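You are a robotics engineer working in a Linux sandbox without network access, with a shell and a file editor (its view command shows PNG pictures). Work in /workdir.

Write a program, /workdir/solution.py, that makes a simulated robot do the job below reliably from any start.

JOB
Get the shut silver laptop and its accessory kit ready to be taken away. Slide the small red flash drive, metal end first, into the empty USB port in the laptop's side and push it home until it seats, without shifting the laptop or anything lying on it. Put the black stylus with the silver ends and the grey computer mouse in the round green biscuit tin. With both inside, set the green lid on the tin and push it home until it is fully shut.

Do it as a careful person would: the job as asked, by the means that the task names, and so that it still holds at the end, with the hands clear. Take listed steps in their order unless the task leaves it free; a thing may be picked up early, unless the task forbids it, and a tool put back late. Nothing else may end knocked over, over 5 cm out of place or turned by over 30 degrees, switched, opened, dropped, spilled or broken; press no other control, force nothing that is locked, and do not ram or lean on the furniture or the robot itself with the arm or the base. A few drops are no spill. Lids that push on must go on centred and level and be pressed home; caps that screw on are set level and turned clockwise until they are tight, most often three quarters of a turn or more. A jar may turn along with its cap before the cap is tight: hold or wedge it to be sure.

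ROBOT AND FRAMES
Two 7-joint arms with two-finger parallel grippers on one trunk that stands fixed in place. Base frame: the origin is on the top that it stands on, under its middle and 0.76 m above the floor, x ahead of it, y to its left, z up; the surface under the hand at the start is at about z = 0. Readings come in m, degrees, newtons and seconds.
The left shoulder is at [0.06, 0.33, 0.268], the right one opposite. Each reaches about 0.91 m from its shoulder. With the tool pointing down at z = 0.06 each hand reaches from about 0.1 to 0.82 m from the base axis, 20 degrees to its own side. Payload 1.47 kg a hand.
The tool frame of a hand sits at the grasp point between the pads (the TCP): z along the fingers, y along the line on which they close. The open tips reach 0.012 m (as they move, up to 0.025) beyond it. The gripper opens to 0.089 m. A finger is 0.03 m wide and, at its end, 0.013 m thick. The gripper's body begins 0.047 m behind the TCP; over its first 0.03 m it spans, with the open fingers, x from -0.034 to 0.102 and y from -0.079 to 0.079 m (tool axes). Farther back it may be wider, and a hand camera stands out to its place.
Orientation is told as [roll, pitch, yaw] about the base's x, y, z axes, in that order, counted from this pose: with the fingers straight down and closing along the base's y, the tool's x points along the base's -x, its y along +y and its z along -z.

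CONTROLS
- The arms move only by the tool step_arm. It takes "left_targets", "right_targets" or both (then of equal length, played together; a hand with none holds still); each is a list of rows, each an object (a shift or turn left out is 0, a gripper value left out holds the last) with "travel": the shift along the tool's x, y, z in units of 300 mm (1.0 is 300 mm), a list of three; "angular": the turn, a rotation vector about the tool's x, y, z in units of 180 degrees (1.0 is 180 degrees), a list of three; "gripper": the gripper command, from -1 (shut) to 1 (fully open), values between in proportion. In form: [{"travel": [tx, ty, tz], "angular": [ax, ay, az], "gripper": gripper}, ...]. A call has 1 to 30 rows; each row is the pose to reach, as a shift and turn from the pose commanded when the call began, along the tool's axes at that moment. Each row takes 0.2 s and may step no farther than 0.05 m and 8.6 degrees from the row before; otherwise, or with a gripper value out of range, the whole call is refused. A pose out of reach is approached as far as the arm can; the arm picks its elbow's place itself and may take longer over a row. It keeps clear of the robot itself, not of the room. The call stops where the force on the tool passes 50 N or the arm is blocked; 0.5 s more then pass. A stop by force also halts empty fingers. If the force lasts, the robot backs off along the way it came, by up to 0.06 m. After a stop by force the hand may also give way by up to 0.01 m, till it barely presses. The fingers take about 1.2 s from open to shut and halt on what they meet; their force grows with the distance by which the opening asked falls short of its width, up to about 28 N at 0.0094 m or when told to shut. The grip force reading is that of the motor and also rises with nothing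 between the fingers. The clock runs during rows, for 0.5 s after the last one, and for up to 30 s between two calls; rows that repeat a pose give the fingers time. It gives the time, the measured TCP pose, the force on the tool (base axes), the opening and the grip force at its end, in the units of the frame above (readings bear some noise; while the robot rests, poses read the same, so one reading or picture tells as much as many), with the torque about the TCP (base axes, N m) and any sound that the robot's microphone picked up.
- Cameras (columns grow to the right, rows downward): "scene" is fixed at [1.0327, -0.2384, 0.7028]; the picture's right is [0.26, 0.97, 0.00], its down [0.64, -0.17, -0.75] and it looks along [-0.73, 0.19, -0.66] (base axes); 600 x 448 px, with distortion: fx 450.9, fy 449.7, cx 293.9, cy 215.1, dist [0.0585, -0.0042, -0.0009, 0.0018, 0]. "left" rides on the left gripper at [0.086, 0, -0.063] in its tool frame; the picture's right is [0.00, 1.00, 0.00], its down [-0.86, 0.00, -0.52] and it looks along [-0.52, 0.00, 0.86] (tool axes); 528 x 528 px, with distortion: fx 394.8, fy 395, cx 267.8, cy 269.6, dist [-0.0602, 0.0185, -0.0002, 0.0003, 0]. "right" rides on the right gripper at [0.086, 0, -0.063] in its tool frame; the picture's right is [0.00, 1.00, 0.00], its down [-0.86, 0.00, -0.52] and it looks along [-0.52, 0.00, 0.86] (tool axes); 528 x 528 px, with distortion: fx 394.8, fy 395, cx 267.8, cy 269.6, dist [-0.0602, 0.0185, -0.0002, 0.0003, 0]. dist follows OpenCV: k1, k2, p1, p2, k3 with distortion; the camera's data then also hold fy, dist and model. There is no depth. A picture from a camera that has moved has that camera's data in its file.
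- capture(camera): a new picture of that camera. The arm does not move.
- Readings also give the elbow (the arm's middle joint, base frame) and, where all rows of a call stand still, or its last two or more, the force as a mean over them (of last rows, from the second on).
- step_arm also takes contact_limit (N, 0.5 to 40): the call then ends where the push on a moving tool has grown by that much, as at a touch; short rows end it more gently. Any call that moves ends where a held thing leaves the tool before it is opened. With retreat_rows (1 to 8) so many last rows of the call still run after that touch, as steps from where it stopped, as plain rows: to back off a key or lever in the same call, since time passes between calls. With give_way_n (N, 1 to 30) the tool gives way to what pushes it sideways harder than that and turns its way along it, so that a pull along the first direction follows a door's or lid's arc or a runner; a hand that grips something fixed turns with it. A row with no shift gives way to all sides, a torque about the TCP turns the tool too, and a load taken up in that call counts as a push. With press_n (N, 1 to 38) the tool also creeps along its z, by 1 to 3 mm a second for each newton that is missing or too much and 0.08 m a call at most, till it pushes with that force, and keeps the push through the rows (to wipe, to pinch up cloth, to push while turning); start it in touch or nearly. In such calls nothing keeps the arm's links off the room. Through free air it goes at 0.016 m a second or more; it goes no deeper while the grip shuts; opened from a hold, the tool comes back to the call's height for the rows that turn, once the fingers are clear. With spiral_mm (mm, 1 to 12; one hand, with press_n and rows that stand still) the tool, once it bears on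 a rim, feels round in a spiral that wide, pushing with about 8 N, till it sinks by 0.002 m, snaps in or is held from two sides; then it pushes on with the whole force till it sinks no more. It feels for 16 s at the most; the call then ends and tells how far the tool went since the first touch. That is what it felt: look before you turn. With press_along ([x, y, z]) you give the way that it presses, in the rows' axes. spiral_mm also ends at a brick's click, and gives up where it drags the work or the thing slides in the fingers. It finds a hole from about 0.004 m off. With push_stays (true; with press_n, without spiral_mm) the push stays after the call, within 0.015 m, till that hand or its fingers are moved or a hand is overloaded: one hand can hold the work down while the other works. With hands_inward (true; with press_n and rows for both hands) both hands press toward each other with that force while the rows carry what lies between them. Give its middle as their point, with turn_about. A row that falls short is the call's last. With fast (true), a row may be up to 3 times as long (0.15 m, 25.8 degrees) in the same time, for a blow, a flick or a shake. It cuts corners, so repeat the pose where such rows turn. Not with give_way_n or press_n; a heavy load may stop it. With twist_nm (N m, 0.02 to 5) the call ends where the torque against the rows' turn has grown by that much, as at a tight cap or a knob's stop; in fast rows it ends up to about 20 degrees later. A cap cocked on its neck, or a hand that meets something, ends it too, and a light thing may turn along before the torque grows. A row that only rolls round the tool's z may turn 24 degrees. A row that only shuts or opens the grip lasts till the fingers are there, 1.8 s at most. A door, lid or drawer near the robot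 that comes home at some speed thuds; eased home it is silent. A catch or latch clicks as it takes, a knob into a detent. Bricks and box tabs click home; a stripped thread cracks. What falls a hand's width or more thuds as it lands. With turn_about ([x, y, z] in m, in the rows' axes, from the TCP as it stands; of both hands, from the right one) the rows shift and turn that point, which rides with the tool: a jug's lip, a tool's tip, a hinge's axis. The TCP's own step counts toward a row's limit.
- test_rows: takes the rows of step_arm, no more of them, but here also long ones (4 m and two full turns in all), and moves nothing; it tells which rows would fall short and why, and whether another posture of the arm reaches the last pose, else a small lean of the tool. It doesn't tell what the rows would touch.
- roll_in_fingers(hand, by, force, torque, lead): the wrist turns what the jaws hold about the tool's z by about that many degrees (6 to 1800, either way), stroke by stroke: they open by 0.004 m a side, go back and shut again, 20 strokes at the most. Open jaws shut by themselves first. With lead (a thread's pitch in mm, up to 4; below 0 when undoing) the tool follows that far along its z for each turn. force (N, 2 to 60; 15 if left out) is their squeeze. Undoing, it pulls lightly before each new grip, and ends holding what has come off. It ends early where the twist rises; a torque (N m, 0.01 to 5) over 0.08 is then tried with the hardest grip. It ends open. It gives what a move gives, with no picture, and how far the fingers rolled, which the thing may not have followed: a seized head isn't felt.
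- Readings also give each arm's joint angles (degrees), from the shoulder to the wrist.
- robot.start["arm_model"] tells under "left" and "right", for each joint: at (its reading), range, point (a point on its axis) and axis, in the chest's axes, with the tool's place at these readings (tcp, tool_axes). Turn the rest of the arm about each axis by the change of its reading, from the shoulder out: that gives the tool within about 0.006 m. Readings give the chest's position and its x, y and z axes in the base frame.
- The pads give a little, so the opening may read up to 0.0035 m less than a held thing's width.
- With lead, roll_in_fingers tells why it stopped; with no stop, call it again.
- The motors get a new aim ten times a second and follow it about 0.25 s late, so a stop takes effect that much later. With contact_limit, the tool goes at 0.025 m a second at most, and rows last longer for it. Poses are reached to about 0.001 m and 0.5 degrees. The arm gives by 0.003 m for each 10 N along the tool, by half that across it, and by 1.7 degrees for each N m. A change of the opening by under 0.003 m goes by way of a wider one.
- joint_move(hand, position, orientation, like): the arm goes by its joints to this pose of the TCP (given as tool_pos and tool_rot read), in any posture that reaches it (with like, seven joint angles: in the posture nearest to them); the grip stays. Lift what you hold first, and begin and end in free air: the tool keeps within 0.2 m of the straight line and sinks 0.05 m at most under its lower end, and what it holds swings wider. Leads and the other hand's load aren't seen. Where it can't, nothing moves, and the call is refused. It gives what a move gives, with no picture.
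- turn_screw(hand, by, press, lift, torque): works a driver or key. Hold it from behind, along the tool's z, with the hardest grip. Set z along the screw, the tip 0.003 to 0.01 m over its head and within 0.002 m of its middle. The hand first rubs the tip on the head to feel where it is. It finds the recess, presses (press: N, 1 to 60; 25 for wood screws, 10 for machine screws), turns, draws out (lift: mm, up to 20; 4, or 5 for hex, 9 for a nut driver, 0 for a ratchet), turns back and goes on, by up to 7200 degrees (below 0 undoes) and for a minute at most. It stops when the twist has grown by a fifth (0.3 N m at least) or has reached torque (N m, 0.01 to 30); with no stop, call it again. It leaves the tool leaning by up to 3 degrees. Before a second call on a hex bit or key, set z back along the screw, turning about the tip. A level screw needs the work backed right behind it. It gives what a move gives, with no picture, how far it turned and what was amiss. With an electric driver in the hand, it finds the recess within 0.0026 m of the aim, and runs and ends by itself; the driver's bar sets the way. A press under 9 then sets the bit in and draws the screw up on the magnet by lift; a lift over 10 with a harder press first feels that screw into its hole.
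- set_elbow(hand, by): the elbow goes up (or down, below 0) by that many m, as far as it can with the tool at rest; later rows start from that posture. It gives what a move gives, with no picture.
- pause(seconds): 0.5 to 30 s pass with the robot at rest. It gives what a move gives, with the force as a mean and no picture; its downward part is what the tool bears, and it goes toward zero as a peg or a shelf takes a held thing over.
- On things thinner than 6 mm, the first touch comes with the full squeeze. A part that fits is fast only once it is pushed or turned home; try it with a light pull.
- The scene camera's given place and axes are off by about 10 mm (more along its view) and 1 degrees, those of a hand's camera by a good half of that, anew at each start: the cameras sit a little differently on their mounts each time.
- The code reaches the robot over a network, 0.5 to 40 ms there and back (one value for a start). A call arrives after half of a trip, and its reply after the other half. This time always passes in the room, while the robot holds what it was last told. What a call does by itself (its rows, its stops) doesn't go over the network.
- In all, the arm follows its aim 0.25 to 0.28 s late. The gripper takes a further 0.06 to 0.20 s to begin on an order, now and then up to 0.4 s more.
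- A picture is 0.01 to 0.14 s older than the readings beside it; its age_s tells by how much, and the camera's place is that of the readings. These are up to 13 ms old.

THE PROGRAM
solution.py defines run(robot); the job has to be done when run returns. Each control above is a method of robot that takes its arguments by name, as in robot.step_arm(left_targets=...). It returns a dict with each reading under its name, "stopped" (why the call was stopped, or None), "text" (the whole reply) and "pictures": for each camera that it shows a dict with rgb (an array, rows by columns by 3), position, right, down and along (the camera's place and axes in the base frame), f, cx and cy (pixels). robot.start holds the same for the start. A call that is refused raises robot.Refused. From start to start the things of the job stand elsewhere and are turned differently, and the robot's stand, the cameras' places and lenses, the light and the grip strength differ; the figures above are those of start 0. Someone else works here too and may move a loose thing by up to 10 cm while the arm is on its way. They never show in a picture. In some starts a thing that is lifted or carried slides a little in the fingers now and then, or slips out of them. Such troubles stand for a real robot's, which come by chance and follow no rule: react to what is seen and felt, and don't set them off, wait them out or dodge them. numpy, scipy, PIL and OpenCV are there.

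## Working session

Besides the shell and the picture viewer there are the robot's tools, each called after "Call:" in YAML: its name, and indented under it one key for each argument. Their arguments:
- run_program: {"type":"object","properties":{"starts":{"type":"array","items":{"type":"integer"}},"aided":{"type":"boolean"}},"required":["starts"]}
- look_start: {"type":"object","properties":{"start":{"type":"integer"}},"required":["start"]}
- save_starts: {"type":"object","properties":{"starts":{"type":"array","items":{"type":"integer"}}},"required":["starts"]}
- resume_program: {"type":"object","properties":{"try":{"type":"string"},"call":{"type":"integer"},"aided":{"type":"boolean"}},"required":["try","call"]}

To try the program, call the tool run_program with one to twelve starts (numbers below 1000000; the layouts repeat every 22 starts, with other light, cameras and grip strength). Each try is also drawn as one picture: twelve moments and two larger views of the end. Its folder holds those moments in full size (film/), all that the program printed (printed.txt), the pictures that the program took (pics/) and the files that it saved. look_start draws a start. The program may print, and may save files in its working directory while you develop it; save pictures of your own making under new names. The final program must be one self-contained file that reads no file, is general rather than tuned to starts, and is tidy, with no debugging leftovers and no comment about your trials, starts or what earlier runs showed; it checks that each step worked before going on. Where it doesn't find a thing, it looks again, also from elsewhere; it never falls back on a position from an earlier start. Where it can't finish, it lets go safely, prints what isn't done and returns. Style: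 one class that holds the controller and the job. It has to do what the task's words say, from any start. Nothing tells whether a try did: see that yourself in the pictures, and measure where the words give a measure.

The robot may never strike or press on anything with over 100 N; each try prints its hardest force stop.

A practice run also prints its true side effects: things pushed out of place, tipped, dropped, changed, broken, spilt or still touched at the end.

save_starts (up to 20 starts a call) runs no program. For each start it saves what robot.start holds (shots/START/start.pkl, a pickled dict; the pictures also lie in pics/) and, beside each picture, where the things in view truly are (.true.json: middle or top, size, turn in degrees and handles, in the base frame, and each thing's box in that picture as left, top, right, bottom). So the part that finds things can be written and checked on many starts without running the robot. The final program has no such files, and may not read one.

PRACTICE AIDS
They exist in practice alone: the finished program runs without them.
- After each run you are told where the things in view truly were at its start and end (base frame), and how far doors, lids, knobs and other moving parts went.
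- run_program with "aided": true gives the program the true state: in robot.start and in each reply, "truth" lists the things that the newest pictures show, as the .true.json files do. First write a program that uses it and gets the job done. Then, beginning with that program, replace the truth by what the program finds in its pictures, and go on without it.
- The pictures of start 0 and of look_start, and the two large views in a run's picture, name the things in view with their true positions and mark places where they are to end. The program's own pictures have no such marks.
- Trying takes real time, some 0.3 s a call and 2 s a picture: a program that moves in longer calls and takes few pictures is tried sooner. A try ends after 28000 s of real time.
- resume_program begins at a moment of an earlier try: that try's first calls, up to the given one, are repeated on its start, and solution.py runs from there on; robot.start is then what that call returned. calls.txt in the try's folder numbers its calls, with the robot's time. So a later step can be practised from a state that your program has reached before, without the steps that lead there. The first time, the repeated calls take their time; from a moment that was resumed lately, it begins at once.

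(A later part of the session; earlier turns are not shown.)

```bash
cd /workdir && ls runs/053_start1135 && sed -n 1,400p runs/053_start1135/calls.txt | cut -c1-150 | sed -n 130,200p
```

```text
calls.txt
film
film.png
pics
printed.txt
solution.py
130 198.0 s step_arm
131 199.7 s step_arm
132 201.3 s step_arm
133 203.6 s step_arm
134 206.3 s joint_move
135 210.4 s joint_move
136 210.4 s test_rows
137 211.1 s step_arm
138 212.1 s pause
139 212.1 s capture
140 213.1 s step_arm
141 216.9 s joint_move
142 220.1 s joint_move
143 220.1 s test_rows
144 221.4 s step_arm
145 223.6 s step_arm
146 224.6 s pause
147 224.6 s capture
148 226.6 s step_arm
149 226.6 s test_rows
150 227.9 s step_arm
151 230.2 s joint_move
152 230.2 s test_rows
153 231.7 s step_arm
154 231.7 s test_rows
155 233.3 s step_arm
156 234.3 s pause
157 234.3 s capture
158 239.1 s step_arm
159 240.1 s step_arm
160 242.2 s step_arm
161 243.7 s step_arm
162 247.0 s joint_move
163 250.7 s joint_move
164 251.7 s pause
165 251.7 s capture
166 254.1 s joint_move
167 255.1 s pause
168 255.1 s capture
169 256.6 s joint_move
170 257.6 s pause
171 257.6 s capture
172 259.1 s joint_move
173 260.1 s pause
174 260.1 s capture
175 263.0 s joint_move
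176 264.0 s pause
177 264.0 s capture
178 265.7 s joint_move
179 266.7 s pause
180 266.7 s capture
181 268.1 s joint_move
182 269.1 s pause
183 269.1 s capture
184 271.6 s joint_move
185 274.6 s joint_move
186 275.6 s pause
187 275.6 s capture
188 277.9 s joint_move
189 278.9 s pause
190 278.9 s capture
191 280.3 s joint_move
192 281.4 s pause
193 281.4 s capture
194 283.6 s joint_move
195 284.6 s pause
196 284.6 s capture
197 287.5 s joint_move
198 288.5 s pause
199 288.5 s capture
200 290.2 s joint_move
```

```bash
cd /workdir && cat > dev/sheet.py <<'E'
import sys,glob,cv2,numpy as np
d=sys.argv[1]; ims=[]
for n in sys.argv[2:]:
    f=glob.glob(f'{d}/pics/{int(n):03d}_*.png')[0]
    im=cv2.resize(cv2.imread(f),(400,400),interpolation=cv2.INTER_AREA); cv2.putText(im,f.split('/')[-1][:-4],(4,18),0,0.6,(0,255,255),2); ims.append(im)
while len(ims)%4: ims.append(np.zeros_like(ims[0]))
cv2.imwrite('/workdir/dev/s_'+d[-4:]+'.png',np.vstack([np.hstack(ims[i:i+4]) for i in range(0,len(ims),4)]))
E
python3 dev/sheet.py runs/053_start1135 133 141 146 153 165 174 185 243 252 263 267 286
python3 dev/sheet.py runs/053_start1139 136 143 154 158 165 213 220 231 235 242 252 287
python3 dev/sheet.py runs/053_start1138 87 96 112 129 138 152 169 177 192 205 245 279
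```

```text
(no output)
```

View /workdir/dev/s_1135.png

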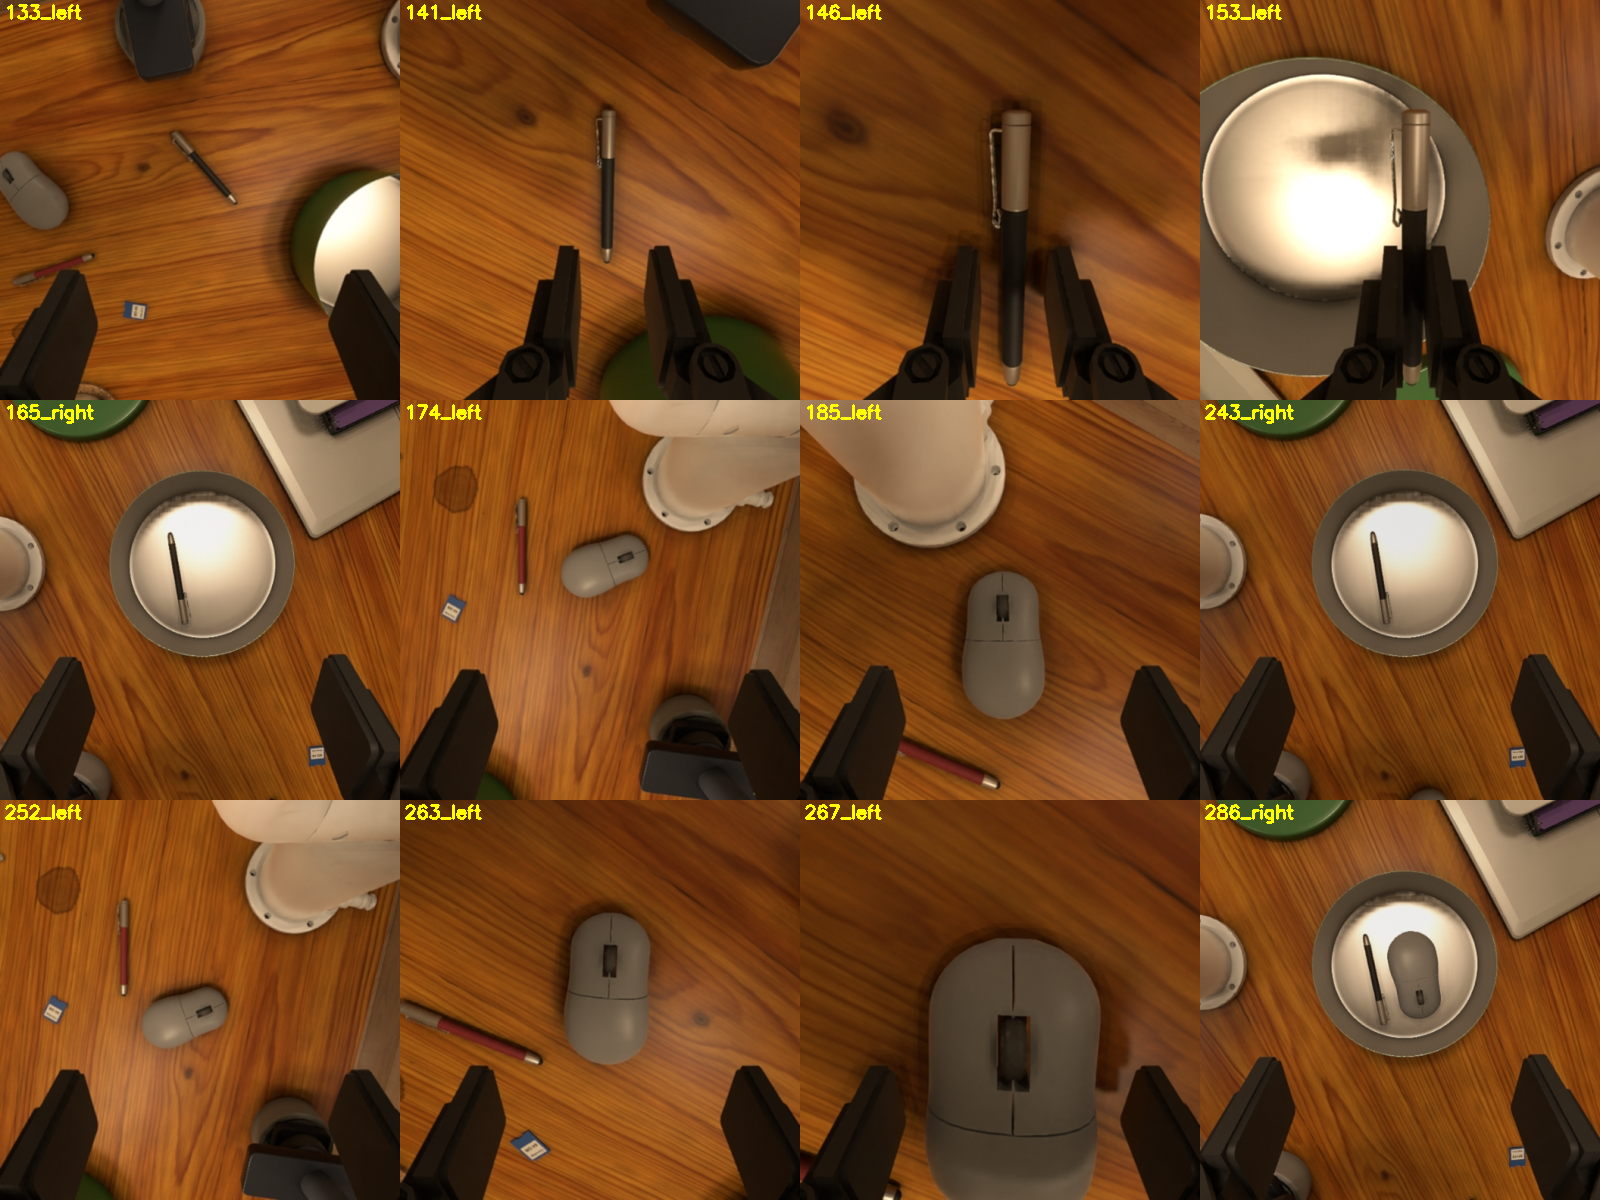

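View /workdir/dev/s_1139.png

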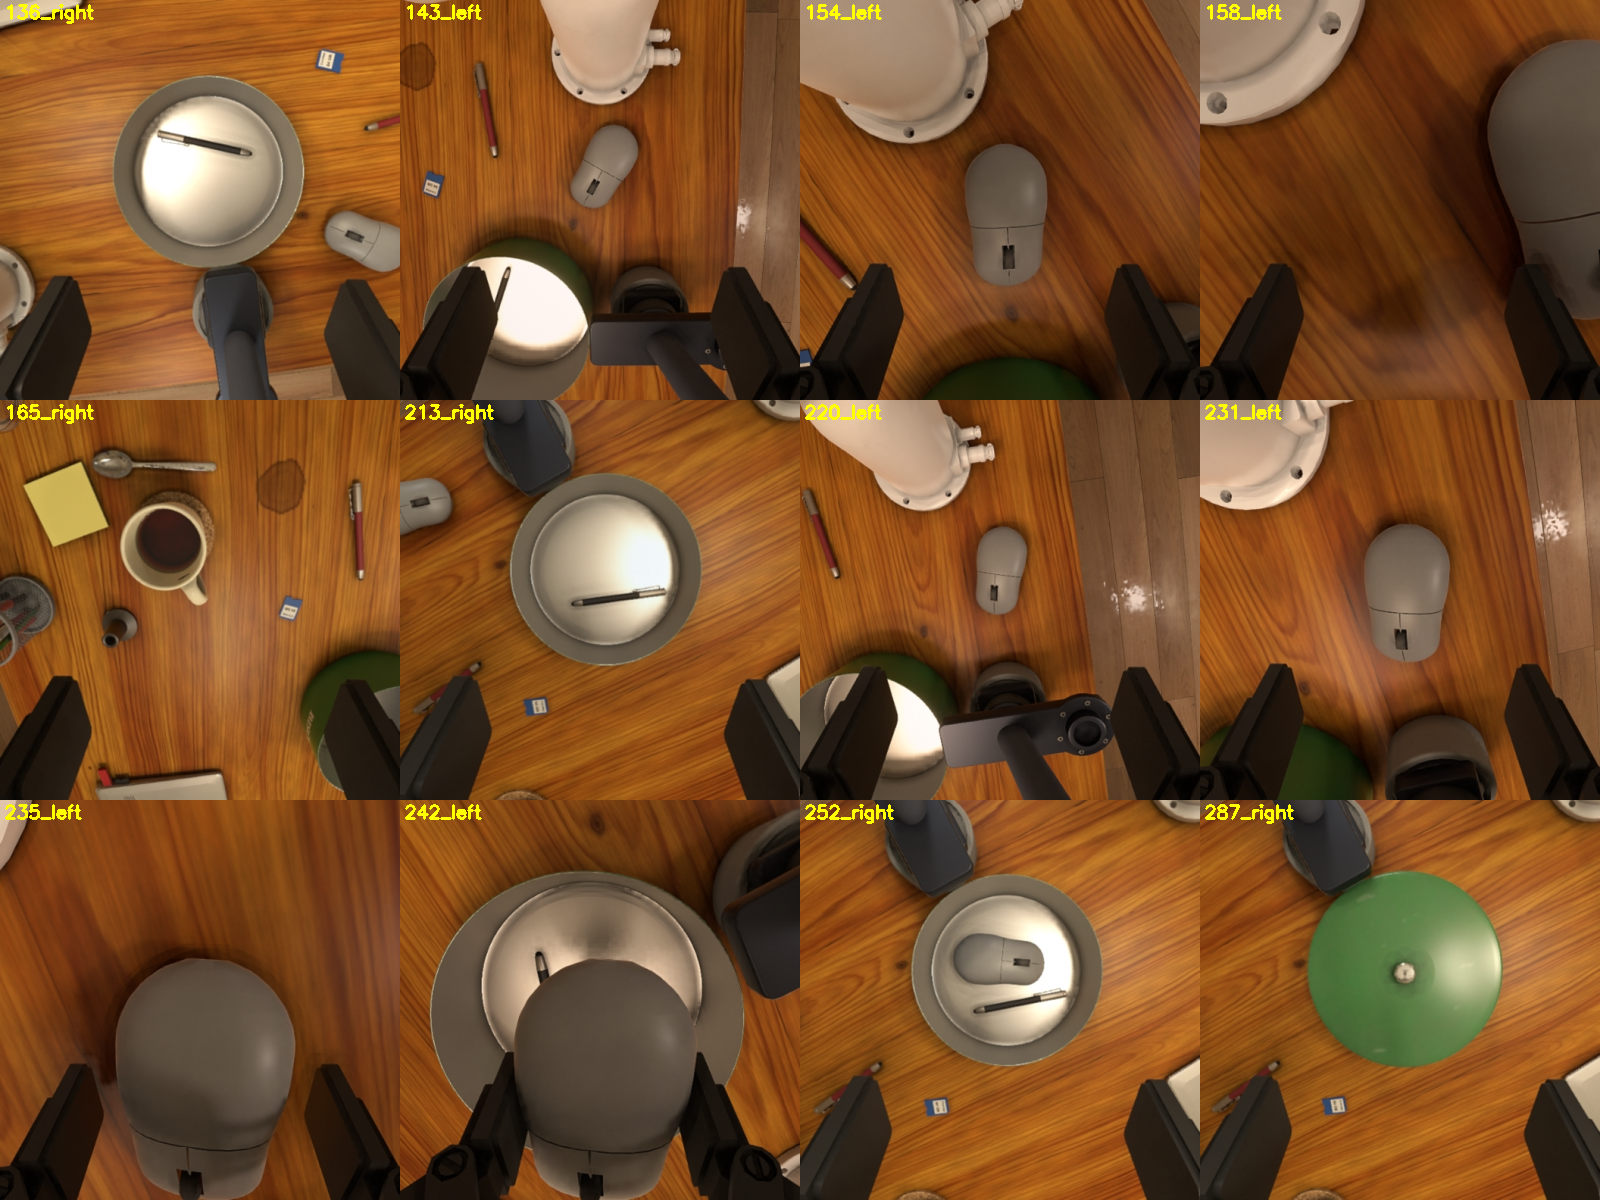

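View /workdir/dev/s_1138.png

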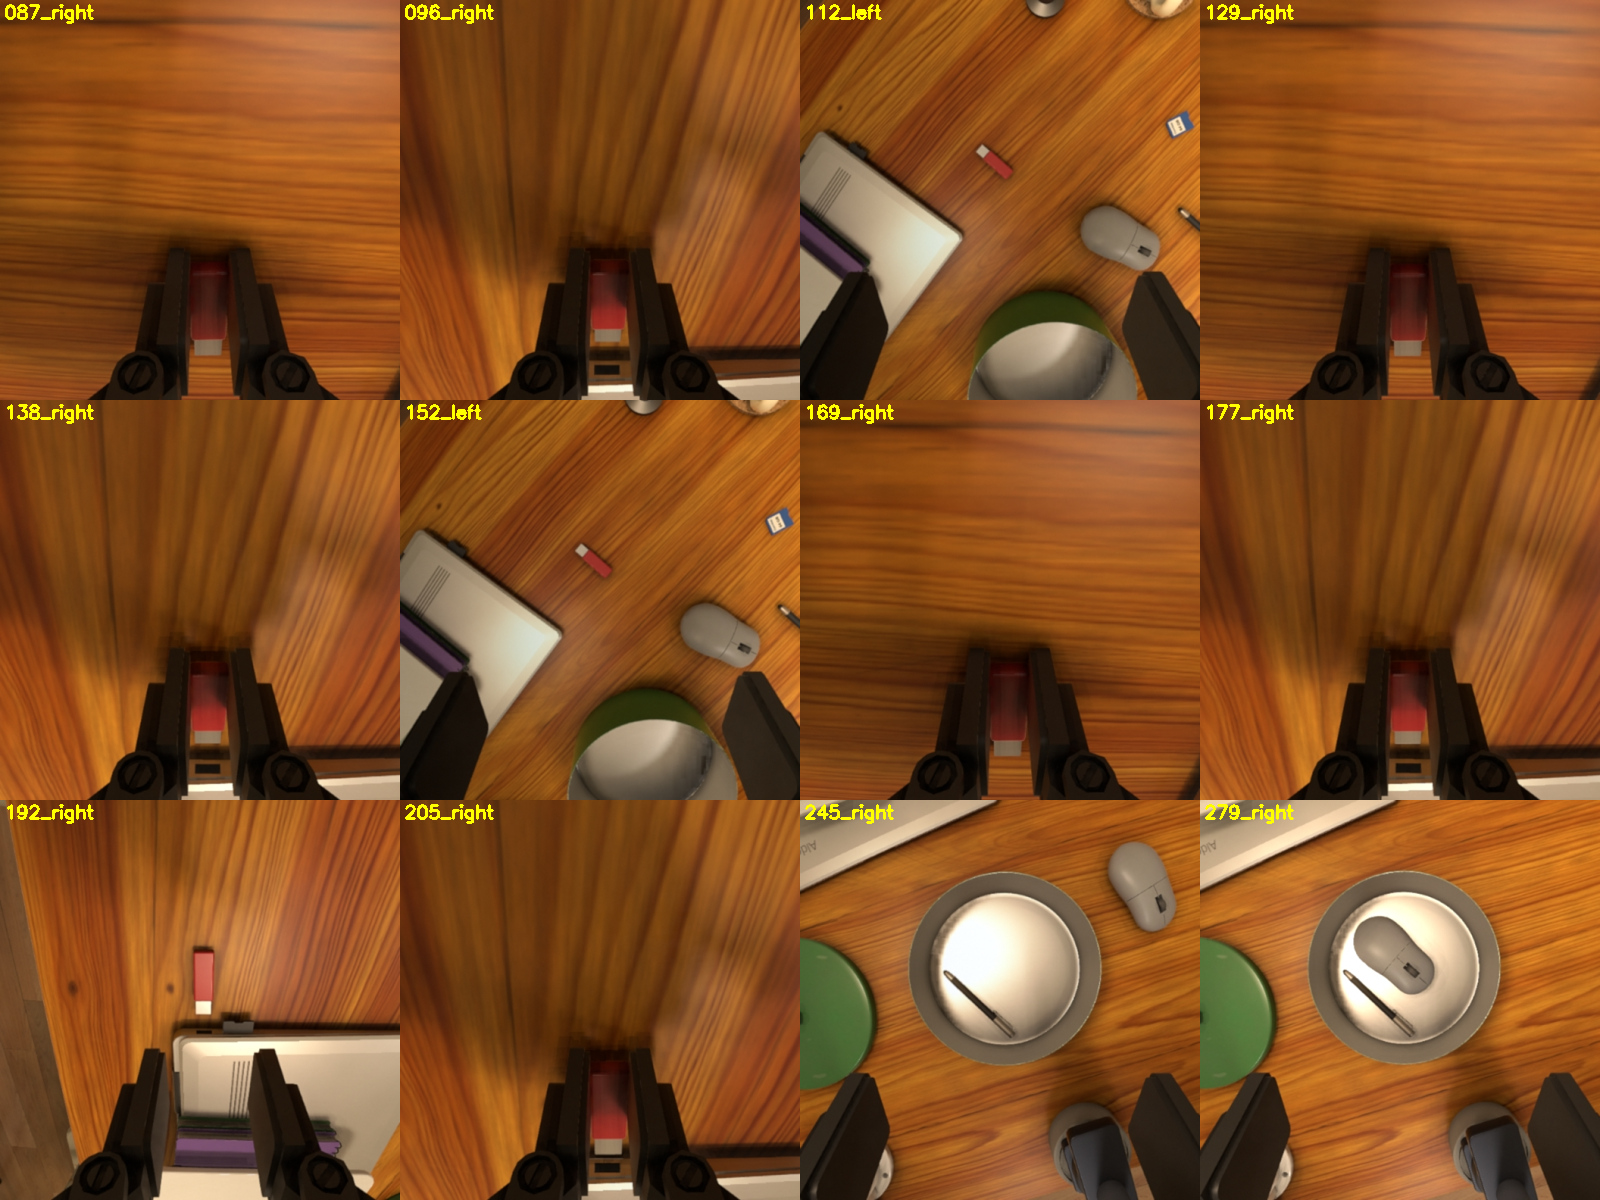

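```bash
cd /workdir && sed -n 1,330p dev/d_job.py
```

```text
    # ---------------------------------------------------------------- taking things

    def crowding(self, name, poses, width):
        """For each pose, how much of the hand lies where no view has shown the bare desk behind it."""
        place, hull = self.places[name], self.hull(width, 0.003)
        points = np.array([pose[:3] + hull @ self.axes(pose).T for pose in poses])
        points[..., 2] = np.maximum(points[..., 2], 0.003)
        along, across, height = np.moveaxis((points - [*place[:2], 0]) @ self.flat(place[2]).T, -1, 0)
        free = (height > 0.18) | (self.outside(SHAPES[name], along, across) < 0.004 + 0.3 * height)
        for view in self.views:
            free |= self.tone(view, points, "wood") > 0.9
        return np.sum(~free * np.interp(height, (0.02, 0.06, 0.12), (3.0, 1.0, 0.1)), axis=1)

    def grasp(self, name, style):
        """The pose that takes a thing, at its present place, in a style of (shift, turn, pitch, roll)."""
        hold, place = HOLDS[name], self.places[name]
        shift, turn, pitch, roll = style
        pose = np.array([0, 0, 0, (0 if name == "lid" else place[2]) + turn, pitch, roll], float)
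        sines = np.abs(np.sin(np.radians([pitch, roll])))
        height = hold.height + sines @ [0.015, hold.width / 2 + 0.013]
        inset = 0.01 if name in ("mouse", "lid") else 0.0
        axis = self.axes(pose)[:, 2]
        pose[:3] = self.spot(place, [shift, 0, height]) - axis * self.tip(hold.width) + axis * [1, 1, 0] * inset
        return pose

    def room(self, pose, width):
        """How far the hand at a pose and an opening stays from the tin."""
        points = pose[:3] + self.hull(width) @ self.axes(pose).T
        return np.maximum(*self.tin_gap(points - [*self.places["tin"][:2], 0])).min()

    def grasps(self, name, bound, failed):
        """Hands and styles for taking a thing to where it is bound, the best first and unlike those that failed."""
        hold = HOLDS[name]
        styles = list(product(hold.shifts, hold.turns, hold.pitches, hold.rolls))
        poses = [self.grasp(name, style) for style in styles]
        hull, options = self.hull(hold.opening), []
        for style, pose, crowding in zip(styles, poses, self.crowding(name, poses, hold.opening)):
            points, room = pose[:3] + hull @ self.axes(pose).T, self.room(pose, hold.opening)
            shift, turn, pitch, roll = style
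            cost = (crowding / 12 + 500 * max(0.006 - room, 0) + 40 * self.intrusion(points)
                    + 15 * abs(shift) + abs(self.wrap(turn, 30 if name == "lid" else 180)) / 15
                    + abs(pitch - hold.pitches[0]) / 40 + abs(roll) / 12
                    + sum(0.3 * (turn == other[1]) * (1 + (style == other)) for other in failed))
            options += [(cost + self.strain(hand, pose) + self.stretch(hand, bound), hand, style) for hand in HANDS]
            self.why = {**getattr(self, 'why', {}), style: (round(cost, 2), round(crowding, 1), round(room, 3), round(self.intrusion(points), 3))}  # DEV
        return [option[1:] for option in sorted(options)]

    def poise(self, hand, pose, width):
        """Hovers over a pose with the fingers at an opening; False if the hand cannot go down to it."""
        self.park(OTHER[hand])
        self.rise(hand)
        self.grip(hand, width)
        return (self.reaches(hand, [pose], any_posture=True) and self.hover(hand, self.raised(pose, CRUISE))
                and self.reaches(hand, [self.nearest(hand, pose)]))

    def approach(self, name, grasps):
        """Hovers over the first grasp that its hand can go down to, and returns that hand and the grasp's style."""
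        for hand, style in grasps[:150]:
            if self.poise(hand, self.grasp(name, style), HOLDS[name].opening):
                self.log('approach', name, hand, style, self.why[style], np.round(self.state[hand + "_joint angles"]))
                return hand, style
        raise RuntimeError(f"the {name} is out of reach")

    def stays(self, hand, name, style, slack, strictness):
        """Looks at a thing again; True if its grasp is still within some slack of where it was thought to be."""
        before = self.grasp(name, style)
        if not self.locate(name, [self.look(hand)], self.places[name], strictness):
            return False
        shift = self.grasp(name, style) - before
        self.log(' descend', name, 'shift', shift * [1000, 1000, 1000, 1, 1, 1])
        along, across, _ = self.flat(before[3]) @ shift[:3]
        return np.hypot(along * (0.5 if name == "stylus" else 1), across) < slack and abs(self.wrap(shift[3])) < 12

    def descend(self, hand, name, style, leeway):
        """Goes down to a grasp in two stages, with a look to aim by after the first and a check after the second.

        The lid by then fills the view and is left to be checked by the grip.
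        """
        if not (self.move(hand, self.raised(self.grasp(name, style), LOW)) and self.stays(hand, name, style, 0.015, 1.0)
                and self.lower(hand, self.grasp(name, style)) < leeway):
            return False
        place = self.places[name]
        if name != "lid" and not self.stays(hand, name, style, 0.2 * HOLDS[name].opening, 0.7):
            return False
        self.places[name] = place
        return True

    def holds(self, hand, name):
        return abs(self.width(hand) - HOLDS[name].width) < HOLDS[name].spread

    def take_up(self, hand, name):
        """Takes a gripped thing as the load, and draws it clear of the arms' columns, which widen above the desk."""
        taken = self.pose(hand)
        for column in self.shoulder.values():
            place = self.places[name]
            rim = self.spot(place, self.outline(SHAPES[name])[0])[:, :2]
            lack = COLUMN_RADIUS - np.linalg.norm(rim - column, axis=1).min()
            if lack > 0:
                shift = (place[:2] - column) * lack / np.linalg.norm(place[:2] - column)
                self.log('draw clear', shift)
                self.move(hand, self.raised(taken, taken[2] + 0.008))
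                self.move(hand, taken + [*shift, 0.014, 0, 0, 0], contact_limit=5.0)
                self.places[name] = place + [*(self.pose(hand) - taken)[:2], 0]
                taken = self.raised(self.pose(hand), taken[2])
        self.load = Load(hand, name, taken)

    def make_room(self, name):
        """Draws the tin under 4 cm away from a thing that lies against it, with the shut fingers hooked inside."""
        dx, dy = (self.places["tin"] - self.places[name])[:2]
        away = np.r_[self.places["tin"][:2], np.degrees(np.arctan2(dy, dx))]
        way = np.r_[self.flat(away[2])[0], 0, 0, 0]
        poses = [np.r_[self.spot(away, [0.06, 0, SHAPES["tin"].high]), away[2] + turn, 0, 0] for turn in (0, 180)]
        for hand, pose in sorted(product(HANDS, poses), key=lambda option: self.strain(*option)):
            if self.poise(hand, pose, 0.0):
                if self.lower(hand, pose) < 0.005:
                    self.tin_drawn = True
                    if not self.move(hand, pose + 0.056 * way, 0.004, contact_limit=5.0):
                        self.move(hand, pose + 0.056 * way, 0.004, contact_limit=5.0)
                    self.log('made room', self.pose(hand) - self.nearest(hand, pose), self.state[hand + '_ft_force'])
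                    self.move(hand, self.pose(hand) - 0.01 * way)
                return self.rise(hand)

    def pick(self, name, bound):
        """Finds a thing and grips it where it lies.

        Later tries take a new look at what stands round it, and allow for its lying on top of something flat.
        """
        failed = []
        for _ in range(7):
            if failed:
                self.survey()
                self.find("tin")
            self.find(name)
            hand, style = self.approach(name, self.grasps(name, bound, failed))
            if self.descend(hand, name, style, 0.003 + 0.004 * len(failed)):
                self.grip(hand, 0.0)
                self.log(' closed', name, self.width(hand), self.pose(hand))
                if self.holds(hand, name):
                    return self.take_up(hand, name)
                self.grip(hand, HOLDS[name].opening)
            failed.append(style)
            self.rise(hand)
            if not self.tin_drawn and self.room(self.grasp(name, style), HOLDS[name].opening) < 0:
                self.make_room(name)
        raise RuntimeError(f"the {name} could not be picked up")

    def let_go(self):
        """Opens the fingers a little, notes where the load is left and lifts the hand clear."""
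        (hand, name, taken), self.load = self.load, None
        pose = self.pose(hand)
        self.places[name] = np.r_[pose[:2], self.places[name][2] + pose[3] - taken[3]]
        self.grip(hand, self.width(hand) + 0.012)
        self.rise(hand)

    def set_down(self, here=False):
        """Sets the load down if it is still held, on the bare desk here or else where it was taken, and lets go."""
        hand, name, taken = self.load
        self.log('set down', name, self.holds(hand, name), self.width(hand))

        def landed():
            desk = self.raised(self.pose(hand), taken[2] - 0.001)
            return not self.holds(hand, name) or self.lower(hand, desk, 2.0) < 0.006

        if not (here and landed()) and self.holds(hand, name):
            self.carry(hand, [taken])
            landed()
        self.let_go()

    # ---------------------------------------------------------------- the flash drive

    def scan_sides(self):
        """Looks along the laptop's sides for an empty port, the side nearer the drive first; None if there is none."""
        laptop = self.places["laptop"]
        sides = [np.r_[self.spot(laptop, [sign * SHAPES["laptop"].length, 0, 0])[:2], laptop[2] + 90 * (1 + sign)]
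                 for sign in (1, -1)]
        sides.sort(key=lambda side: np.linalg.norm(side[:2] - self.places["drive"][:2]))
        for side, shift in product(sides, (0.0, -0.06, 0.06)):
            pose = np.r_[self.spot(side, [-0.05, shift, 0.115]), side[2], -20.0, 0]
            for hand in sorted(HANDS, key=lambda h: self.strain(h, pose)):
                if self.hover(hand, self.raised(pose, CRUISE)) and self.reaches(hand, [self.nearest(hand, pose)]):
                    self.grip(hand, OPEN)
                    self.move(hand, self.raised(pose, CARRY))
                    self.move(hand, pose, contact_limit=3.0)
                    port = self.port_in(self.look(hand), side, SHAPES["laptop"].width - 0.01)
                    self.log('port', port)
                    if port is not None:
                        return port
                    break
        return None

    def find_port(self):
        """The place of the empty port, with a yaw that points into the laptop."""
        for _ in range(3):
            port = self.scan_sides()
            if port is not None:
                return port
            self.find("laptop")
        raise RuntimeError("no empty port was found")

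    def insert(self, port, slack):
        """Takes the drive to the port and pushes it home, unless it has slid by more than some slack on the way."""
        hand, name, taken = self.load
        shape = SHAPES[name]
        front = (self.spot(self.places[name], [shape.length, 0, shape.high]) - taken[:3]) @ self.axes(taken) * [1, 0, 1]
        first = self.drive_in_hand(self.look(hand), front)[0]

        def before(gap, aside=0.0):
            tcp = self.spot(port, [front[0] - PLUG_LENGTH - gap, -aside, taken[2] + PORT_HEIGHT - shape.high / 2])
            return np.r_[tcp, port[2], taken[4], 0]

        def depth():
            return (self.pose(hand) - before(0.0))[:3] @ inward

        wait, inward = before(0.016), self.flat(port[2])[0]
        near = np.linalg.norm(taken[:2] - wait[:2]) < 0.04 and abs(self.wrap(taken[3] - port[2])) < 20
        if not (self.carry(hand, [wait], wait[2] + 0.005 if near else CARRY) is not None
                and self.holds(hand, name) and self.lower(hand, wait) < 0.0025):
            return False
        view = self.look(hand)
        ahead, aside = self.drive_in_hand(view, front)
        self.log('at port: slide', first * 1000, (ahead - first) * 1000, 'aside', aside * 1000, self.pose(hand) - self.nearest(hand, wait))
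        if np.nan_to_num(abs(ahead - first), nan=0.0025) > slack:
            return False
        mouth = self.port_in(view, port, 0.005)
        port = port if mouth is None else mouth
        self.move(hand, before(0.0025, np.nan_to_num(aside)), 0.003, contact_limit=3.0)
        self.snapped = False
        self.press(hand, inward, 7.0, spiral_mm=4.0 if mouth is None else 3.0)
        self.log('depth', depth(), mouth)
        if not self.snapped and depth() > PLUG_LENGTH / 2:
            self.press(hand, inward, 10.0)
        if self.snapped and abs(depth() - PLUG_LENGTH) < 0.005:
            self.places["plugged drive"] = np.r_[self.spot(port, [-shape.length, 0, 0])[:2], port[2]]
            return True
        self.move(hand, np.r_[self.pose(hand)[:3] - inward * max(depth() + 0.016, 0), self.pose(hand)[3:]], 0.004)
        return False

    def plug_in(self):
        for _ in range(2):
            port = self.find_port()
            for slack in (0.001, 0.0015, 0.002, 0.003):
                self.pick("drive", self.spot(port, [-0.033, 0, 0]))
                if self.insert(port, slack):
                    return self.let_go()
                self.set_down(here=True)
            self.find("laptop")
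        raise RuntimeError("the drive would not seat in the port")

    # ---------------------------------------------------------------- the tin

    def clash(self, pose, body):
        """The cost of a pose over the tin's foot in room for the other thing: the stylus belongs at the wall."""
        points = (pose[:3] + body @ self.axes(pose).T) * [1, 1, 0]
        if self.load.name == "stylus":
            return -25 * np.linalg.norm(points, axis=1).min()
        along, across, _ = ((self.packed - points.mean(axis=0)) @ self.flat(pose[3]).T).T
        return 80 * (0.02 - self.outside(SHAPES["mouse"], along, across).min(initial=0.02))

    def berths(self, body, caution):
        """Poses that lay the load on the tin's floor, the best first; caution weighs the room left at the wall."""
        hand, name, taken = self.load
        hull = np.r_[body, self.hull(self.width(hand) + 0.012)]
        margins = np.where(np.arange(len(hull)) < len(body), 0.016, 0.012)
        rolls = (0, 12, -12) if name == "stylus" else {taken[5], 0}
        fits = []
        for pitch, roll in product({taken[4], np.clip(taken[4], 0, 13)}, rolls):
            points = hull @ self.axes([0, 0, 0, 0, pitch, roll]).T
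            for along, across in product(np.arange(-0.05, 0.051, 0.005), repeat=2):
                tcp = np.array([along, across, TIN_FLOOR - points[:, 2].min()])
                radial, above = self.tin_gap(tcp + points)
                cramp = caution * (margins - np.maximum(-radial, above)).max(initial=0)
                fits.append((cramp + abs(pitch - taken[4]) / 25 + abs(roll - taken[5]) / 100, tcp, pitch, roll))
        least = min(fit[0] for fit in fits)
        fits = [fit for fit in fits if fit[0] < least + 0.6]
        options = []
        for yaw in taken[3] + np.arange(0.0, 360.0, 15.0):
            poses = [(cost, np.r_[tcp @ self.flat(yaw), yaw, pitch, roll]) for cost, tcp, pitch, roll in fits]
            cost, goal = min(((cost + self.clash(pose, body), pose) for cost, pose in poses), key=lambda pair: pair[0])
            goal[:2] += self.places["tin"][:2]
            turn = abs(self.twist(hand, goal) - self.twist(hand, taken))
            options.append((cost + self.strain(hand, goal) + turn / 500, goal))
        self.log('berth', name, round(least, 2), min(options, key=lambda option: option[0]))
        return [option[1] for option in sorted(options, key=lambda option: option[0])]

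    def lay_in(self):
        """Carries the load to the tin, makes sure where the tin is, and lowers it; True once it is on the floor."""
        hand, name, taken = self.load
        body = (self.spot(self.places[name], self.outline(SHAPES[name], 24)[0]) - taken[:3]) @ self.axes(taken)
        for caution in (130, 400, 1200):
            tin = self.places["tin"]
            goal = self.carry(hand, self.berths(body, caution))
            if goal is None or not self.holds(hand, name):
                return False
            lookouts = (self.raised(goal, CARRY), np.r_[goal[:2], CRUISE, goal[3], min(goal[4], 0), goal[5]])
            if not any(self.move(hand, pose) and self.locate("tin", [self.look(hand)], tin) for pose in lookouts):
                return False
            if np.linalg.norm(self.places["tin"][:2] - tin[:2]) < 0.004:
                self.move(hand, self.raised(goal, LOW))
                if self.lower(hand, self.raised(goal, goal[2] - 0.001), 2.0) < 0.025:
                    self.log(' lowered', self.pose(hand)[2] - goal[2], self.width(hand))
                    return True
        return False

    def stow(self, name):
        for _ in range(5):
            self.pick(name, self.places["tin"])
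            if self.lay_in():
                self.let_go()
            else:
                self.set_down()
            if any(self.in_tin(name, view) for view in self.find("tin")):
                return
            over_tin = np.linalg.norm(self.places[name][:2] - self.places["tin"][:2]) < 0.08
            if over_tin and not self.locate(name, self.survey()):
                return
        raise RuntimeError(f"the {name} could not be put in the tin")

    def seat_lid(self):
        """Carries the lid to the tin, feels it over the rim and pushes it down by its knob; True once it is down."""
        hand, name, taken = self.load
        middle = ([*self.places[name][:2], 0] - taken[:3]) @ self.axes(taken) * [1, 0, 1]
        goals = [taken + [0, 0, 0, turn, 0, 0] for turn in range(-180, 180, 15)]
        for goal in goals:
            goal[:3] = [*self.places["tin"][:2], LID_RISE] - self.axes(goal) @ middle
        goals.sort(key=lambda goal: self.strain(hand, goal) + abs(goal[3] - taken[3]) / 300)
        self.snapped = False
        goal = self.carry(hand, goals, CARRY + 0.01)
        for spiral in (4.0, 6.0, 8.0, 10.0):
            if goal is None or not self.holds(hand, name):
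```

```bash
cd /workdir && sed -n 80,215p runs/053_start1138/calls.txt | awk '{printf "%s:%s:%s  ", $1,$2,$4} END {print ""}'; cat dev/mk.sh; cat dev/mkx.sh; cat dev/final.sh; cat dev/z_dev.py | head -80
```

```text
80:131.6:test_rows  81:136.9:step_arm  82:141.2:step_arm  83:147.1:step_arm  84:148.2:step_arm  85:149.2:step_arm  86:150.7:step_arm  87:152.9:step_arm  88:156.7:joint_move  89:160.0:joint_move  90:161.0:pause  91:161.0:capture  92:165.5:joint_move  93:166.8:step_arm  94:166.8:test_rows  95:170.6:joint_move  96:170.6:test_rows  97:172.2:step_arm  98:173.2:pause  99:173.2:capture  100:178.4:step_arm  101:180.0:step_arm  102:181.0:pause  103:181.0:capture  104:183.1:step_arm  105:184.1:pause  106:184.1:capture  107:184.2:test_rows  108:189.5:step_arm  109:194.0:step_arm  110:199.6:step_arm  111:201.1:step_arm  112:202.1:pause  113:202.2:capture  114:203.3:step_arm  115:203.3:test_rows  116:208.7:step_arm  117:213.0:step_arm  118:219.2:step_arm  119:220.2:step_arm  120:221.7:step_arm  121:224.0:step_arm  122:227.8:joint_move  123:230.9:joint_move  124:231.9:pause  125:231.9:capture  126:235.3:joint_move  127:236.7:step_arm  128:236.7:test_rows  129:240.4:joint_move  130:240.4:test_rows  131:242.0:step_arm  132:243.0:pause  133:243.0:capture  134:248.2:step_arm  135:250.5:step_arm  136:251.5:pause  137:251.6:capture  138:253.4:step_arm  139:254.5:pause  140:254.5:capture  141:254.5:test_rows  142:259.8:step_arm  143:264.2:step_arm  144:269.7:step_arm  145:271.5:step_arm  146:272.5:pause  147:272.5:capture  148:273.7:step_arm  149:275.2:step_arm  150:277.7:step_arm  151:280.4:joint_move  152:282.5:step_arm  153:283.6:pause  154:283.6:capture  155:285.7:step_arm  156:285.7:test_rows  157:288.5:joint_move  158:288.5:test_rows  159:290.2:step_arm  160:291.2:pause  161:291.2:capture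  162:296.4:step_arm  163:298.3:step_arm  164:299.3:pause  165:299.3:capture  166:301.2:step_arm  167:302.2:pause  168:302.2:capture  169:302.3:test_rows  170:303.2:step_arm  171:304.1:step_arm  172:305.2:pause  173:305.2:capture  174:306.7:step_arm  175:309.1:step_arm  176:310.4:step_arm  177:312.6:step_arm  178:315.7:joint_move  179:319.9:joint_move  180:319.9:test_rows  181:321.3:step_arm  182:322.3:pause  183:322.3:capture  184:324.9:step_arm  185:328.7:joint_move  186:328.7:test_rows  187:332.4:joint_move  188:332.4:test_rows  189:333.9:step_arm  190:334.9:pause  191:334.9:capture  192:339.9:step_arm  193:341.9:step_arm  194:343.0:pause  195:343.0:capture  196:344.9:step_arm  197:345.2:test_rows  198:349.3:step_arm  199:350.1:step_arm  200:351.1:pause  201:351.1:capture  202:351.9:step_arm  203:356.1:step_arm  204:357.8:step_arm  205:359.3:step_arm  206:361.6:step_arm  207:367.4:joint_move  208:369.6:step_arm  209:370.6:pause  210:370.6:capture  211:374.9:joint_move  212:378.7:joint_move  213:379.7:pause  214:379.7:capture  215:383.6:joint_move  
cd /workdir/dev; cat a_head.py b_see.py c_move.py d_job.py z_dev.py > ../solution.py; python3 -m py_compile ../solution.py
# mkx.sh experiment.py : solution = class + experiment
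cd /workdir/dev; cat a_head.py b_see.py c_move.py d_job.py > ../solution.py
cat >> ../solution.py <<'F'

    def log(self, *a):
        np.set_printoptions(precision=4, suppress=True, linewidth=200)
        print(f"[{self.state['time']:.0f}]", *a, file=self.logfile, flush=True)


def resume(robot, run):
    import pickle, types
    d = pickle.load(open(f'/workdir/runs/{run}/all.pkl', 'rb'))
    j = Job(types.SimpleNamespace(start=d['start']))
    j.robot, j.state = robot, robot.start
    j.mount, j.wood, j.places = d['mount'], d['wood'], d['places']
    j.logfile = open('log.txt', 'w')
    return j


def keep(j):
    import pickle
    pickle.dump(dict(views=[{k: v for k, v in w.items() if k != 'mask'} for w in j.kept], mount=j.mount, wood=j.wood, places=j.places,
                     start={'arm_model': {h: {'point': [np.r_[j.shoulder[h], 0]]} for h in HANDS}}), open('all.pkl', 'wb'))

F
cat $1 >> ../solution.py; python3 -m py_compile ../solution.py
# builds the program without the development lines
cd /workdir/dev
cat a_head.py b_see.py c_move.py d_job.py | grep -v -e '^ *self\.log(' -e '# DEV$' > ../solution.py
printf '\n\ndef run(robot):\n    Job(robot).run()\n' >> ../solution.py
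python3 -m py_compile ../solution.py && ! grep -n -e 'log' -e DEV -e 'notes' -e 'why' ../solution.py

    def log(self, *a):
        np.set_printoptions(precision=4, suppress=True, linewidth=200)
        print(f"[{self.state['time']:.0f}]", *a, file=self.logfile, flush=True)


def run(robot):
    import pickle, traceback
    job = Job(robot)
    job.logfile = open('log.txt', 'w')
    try:
        job.run()
    except Exception:
        traceback.print_exc(file=job.logfile)
        print(traceback.format_exc()[-600:])
    job.logfile.close()
    pickle.dump(dict(views=[{k: v for k, v in w.items() if k != 'mask'} for w in job.kept], mount=job.mount, wood=job.wood, places=job.places,
                     start={k: v for k, v in robot.start.items() if k != 'pictures'}), open('all.pkl', 'wb'))
```

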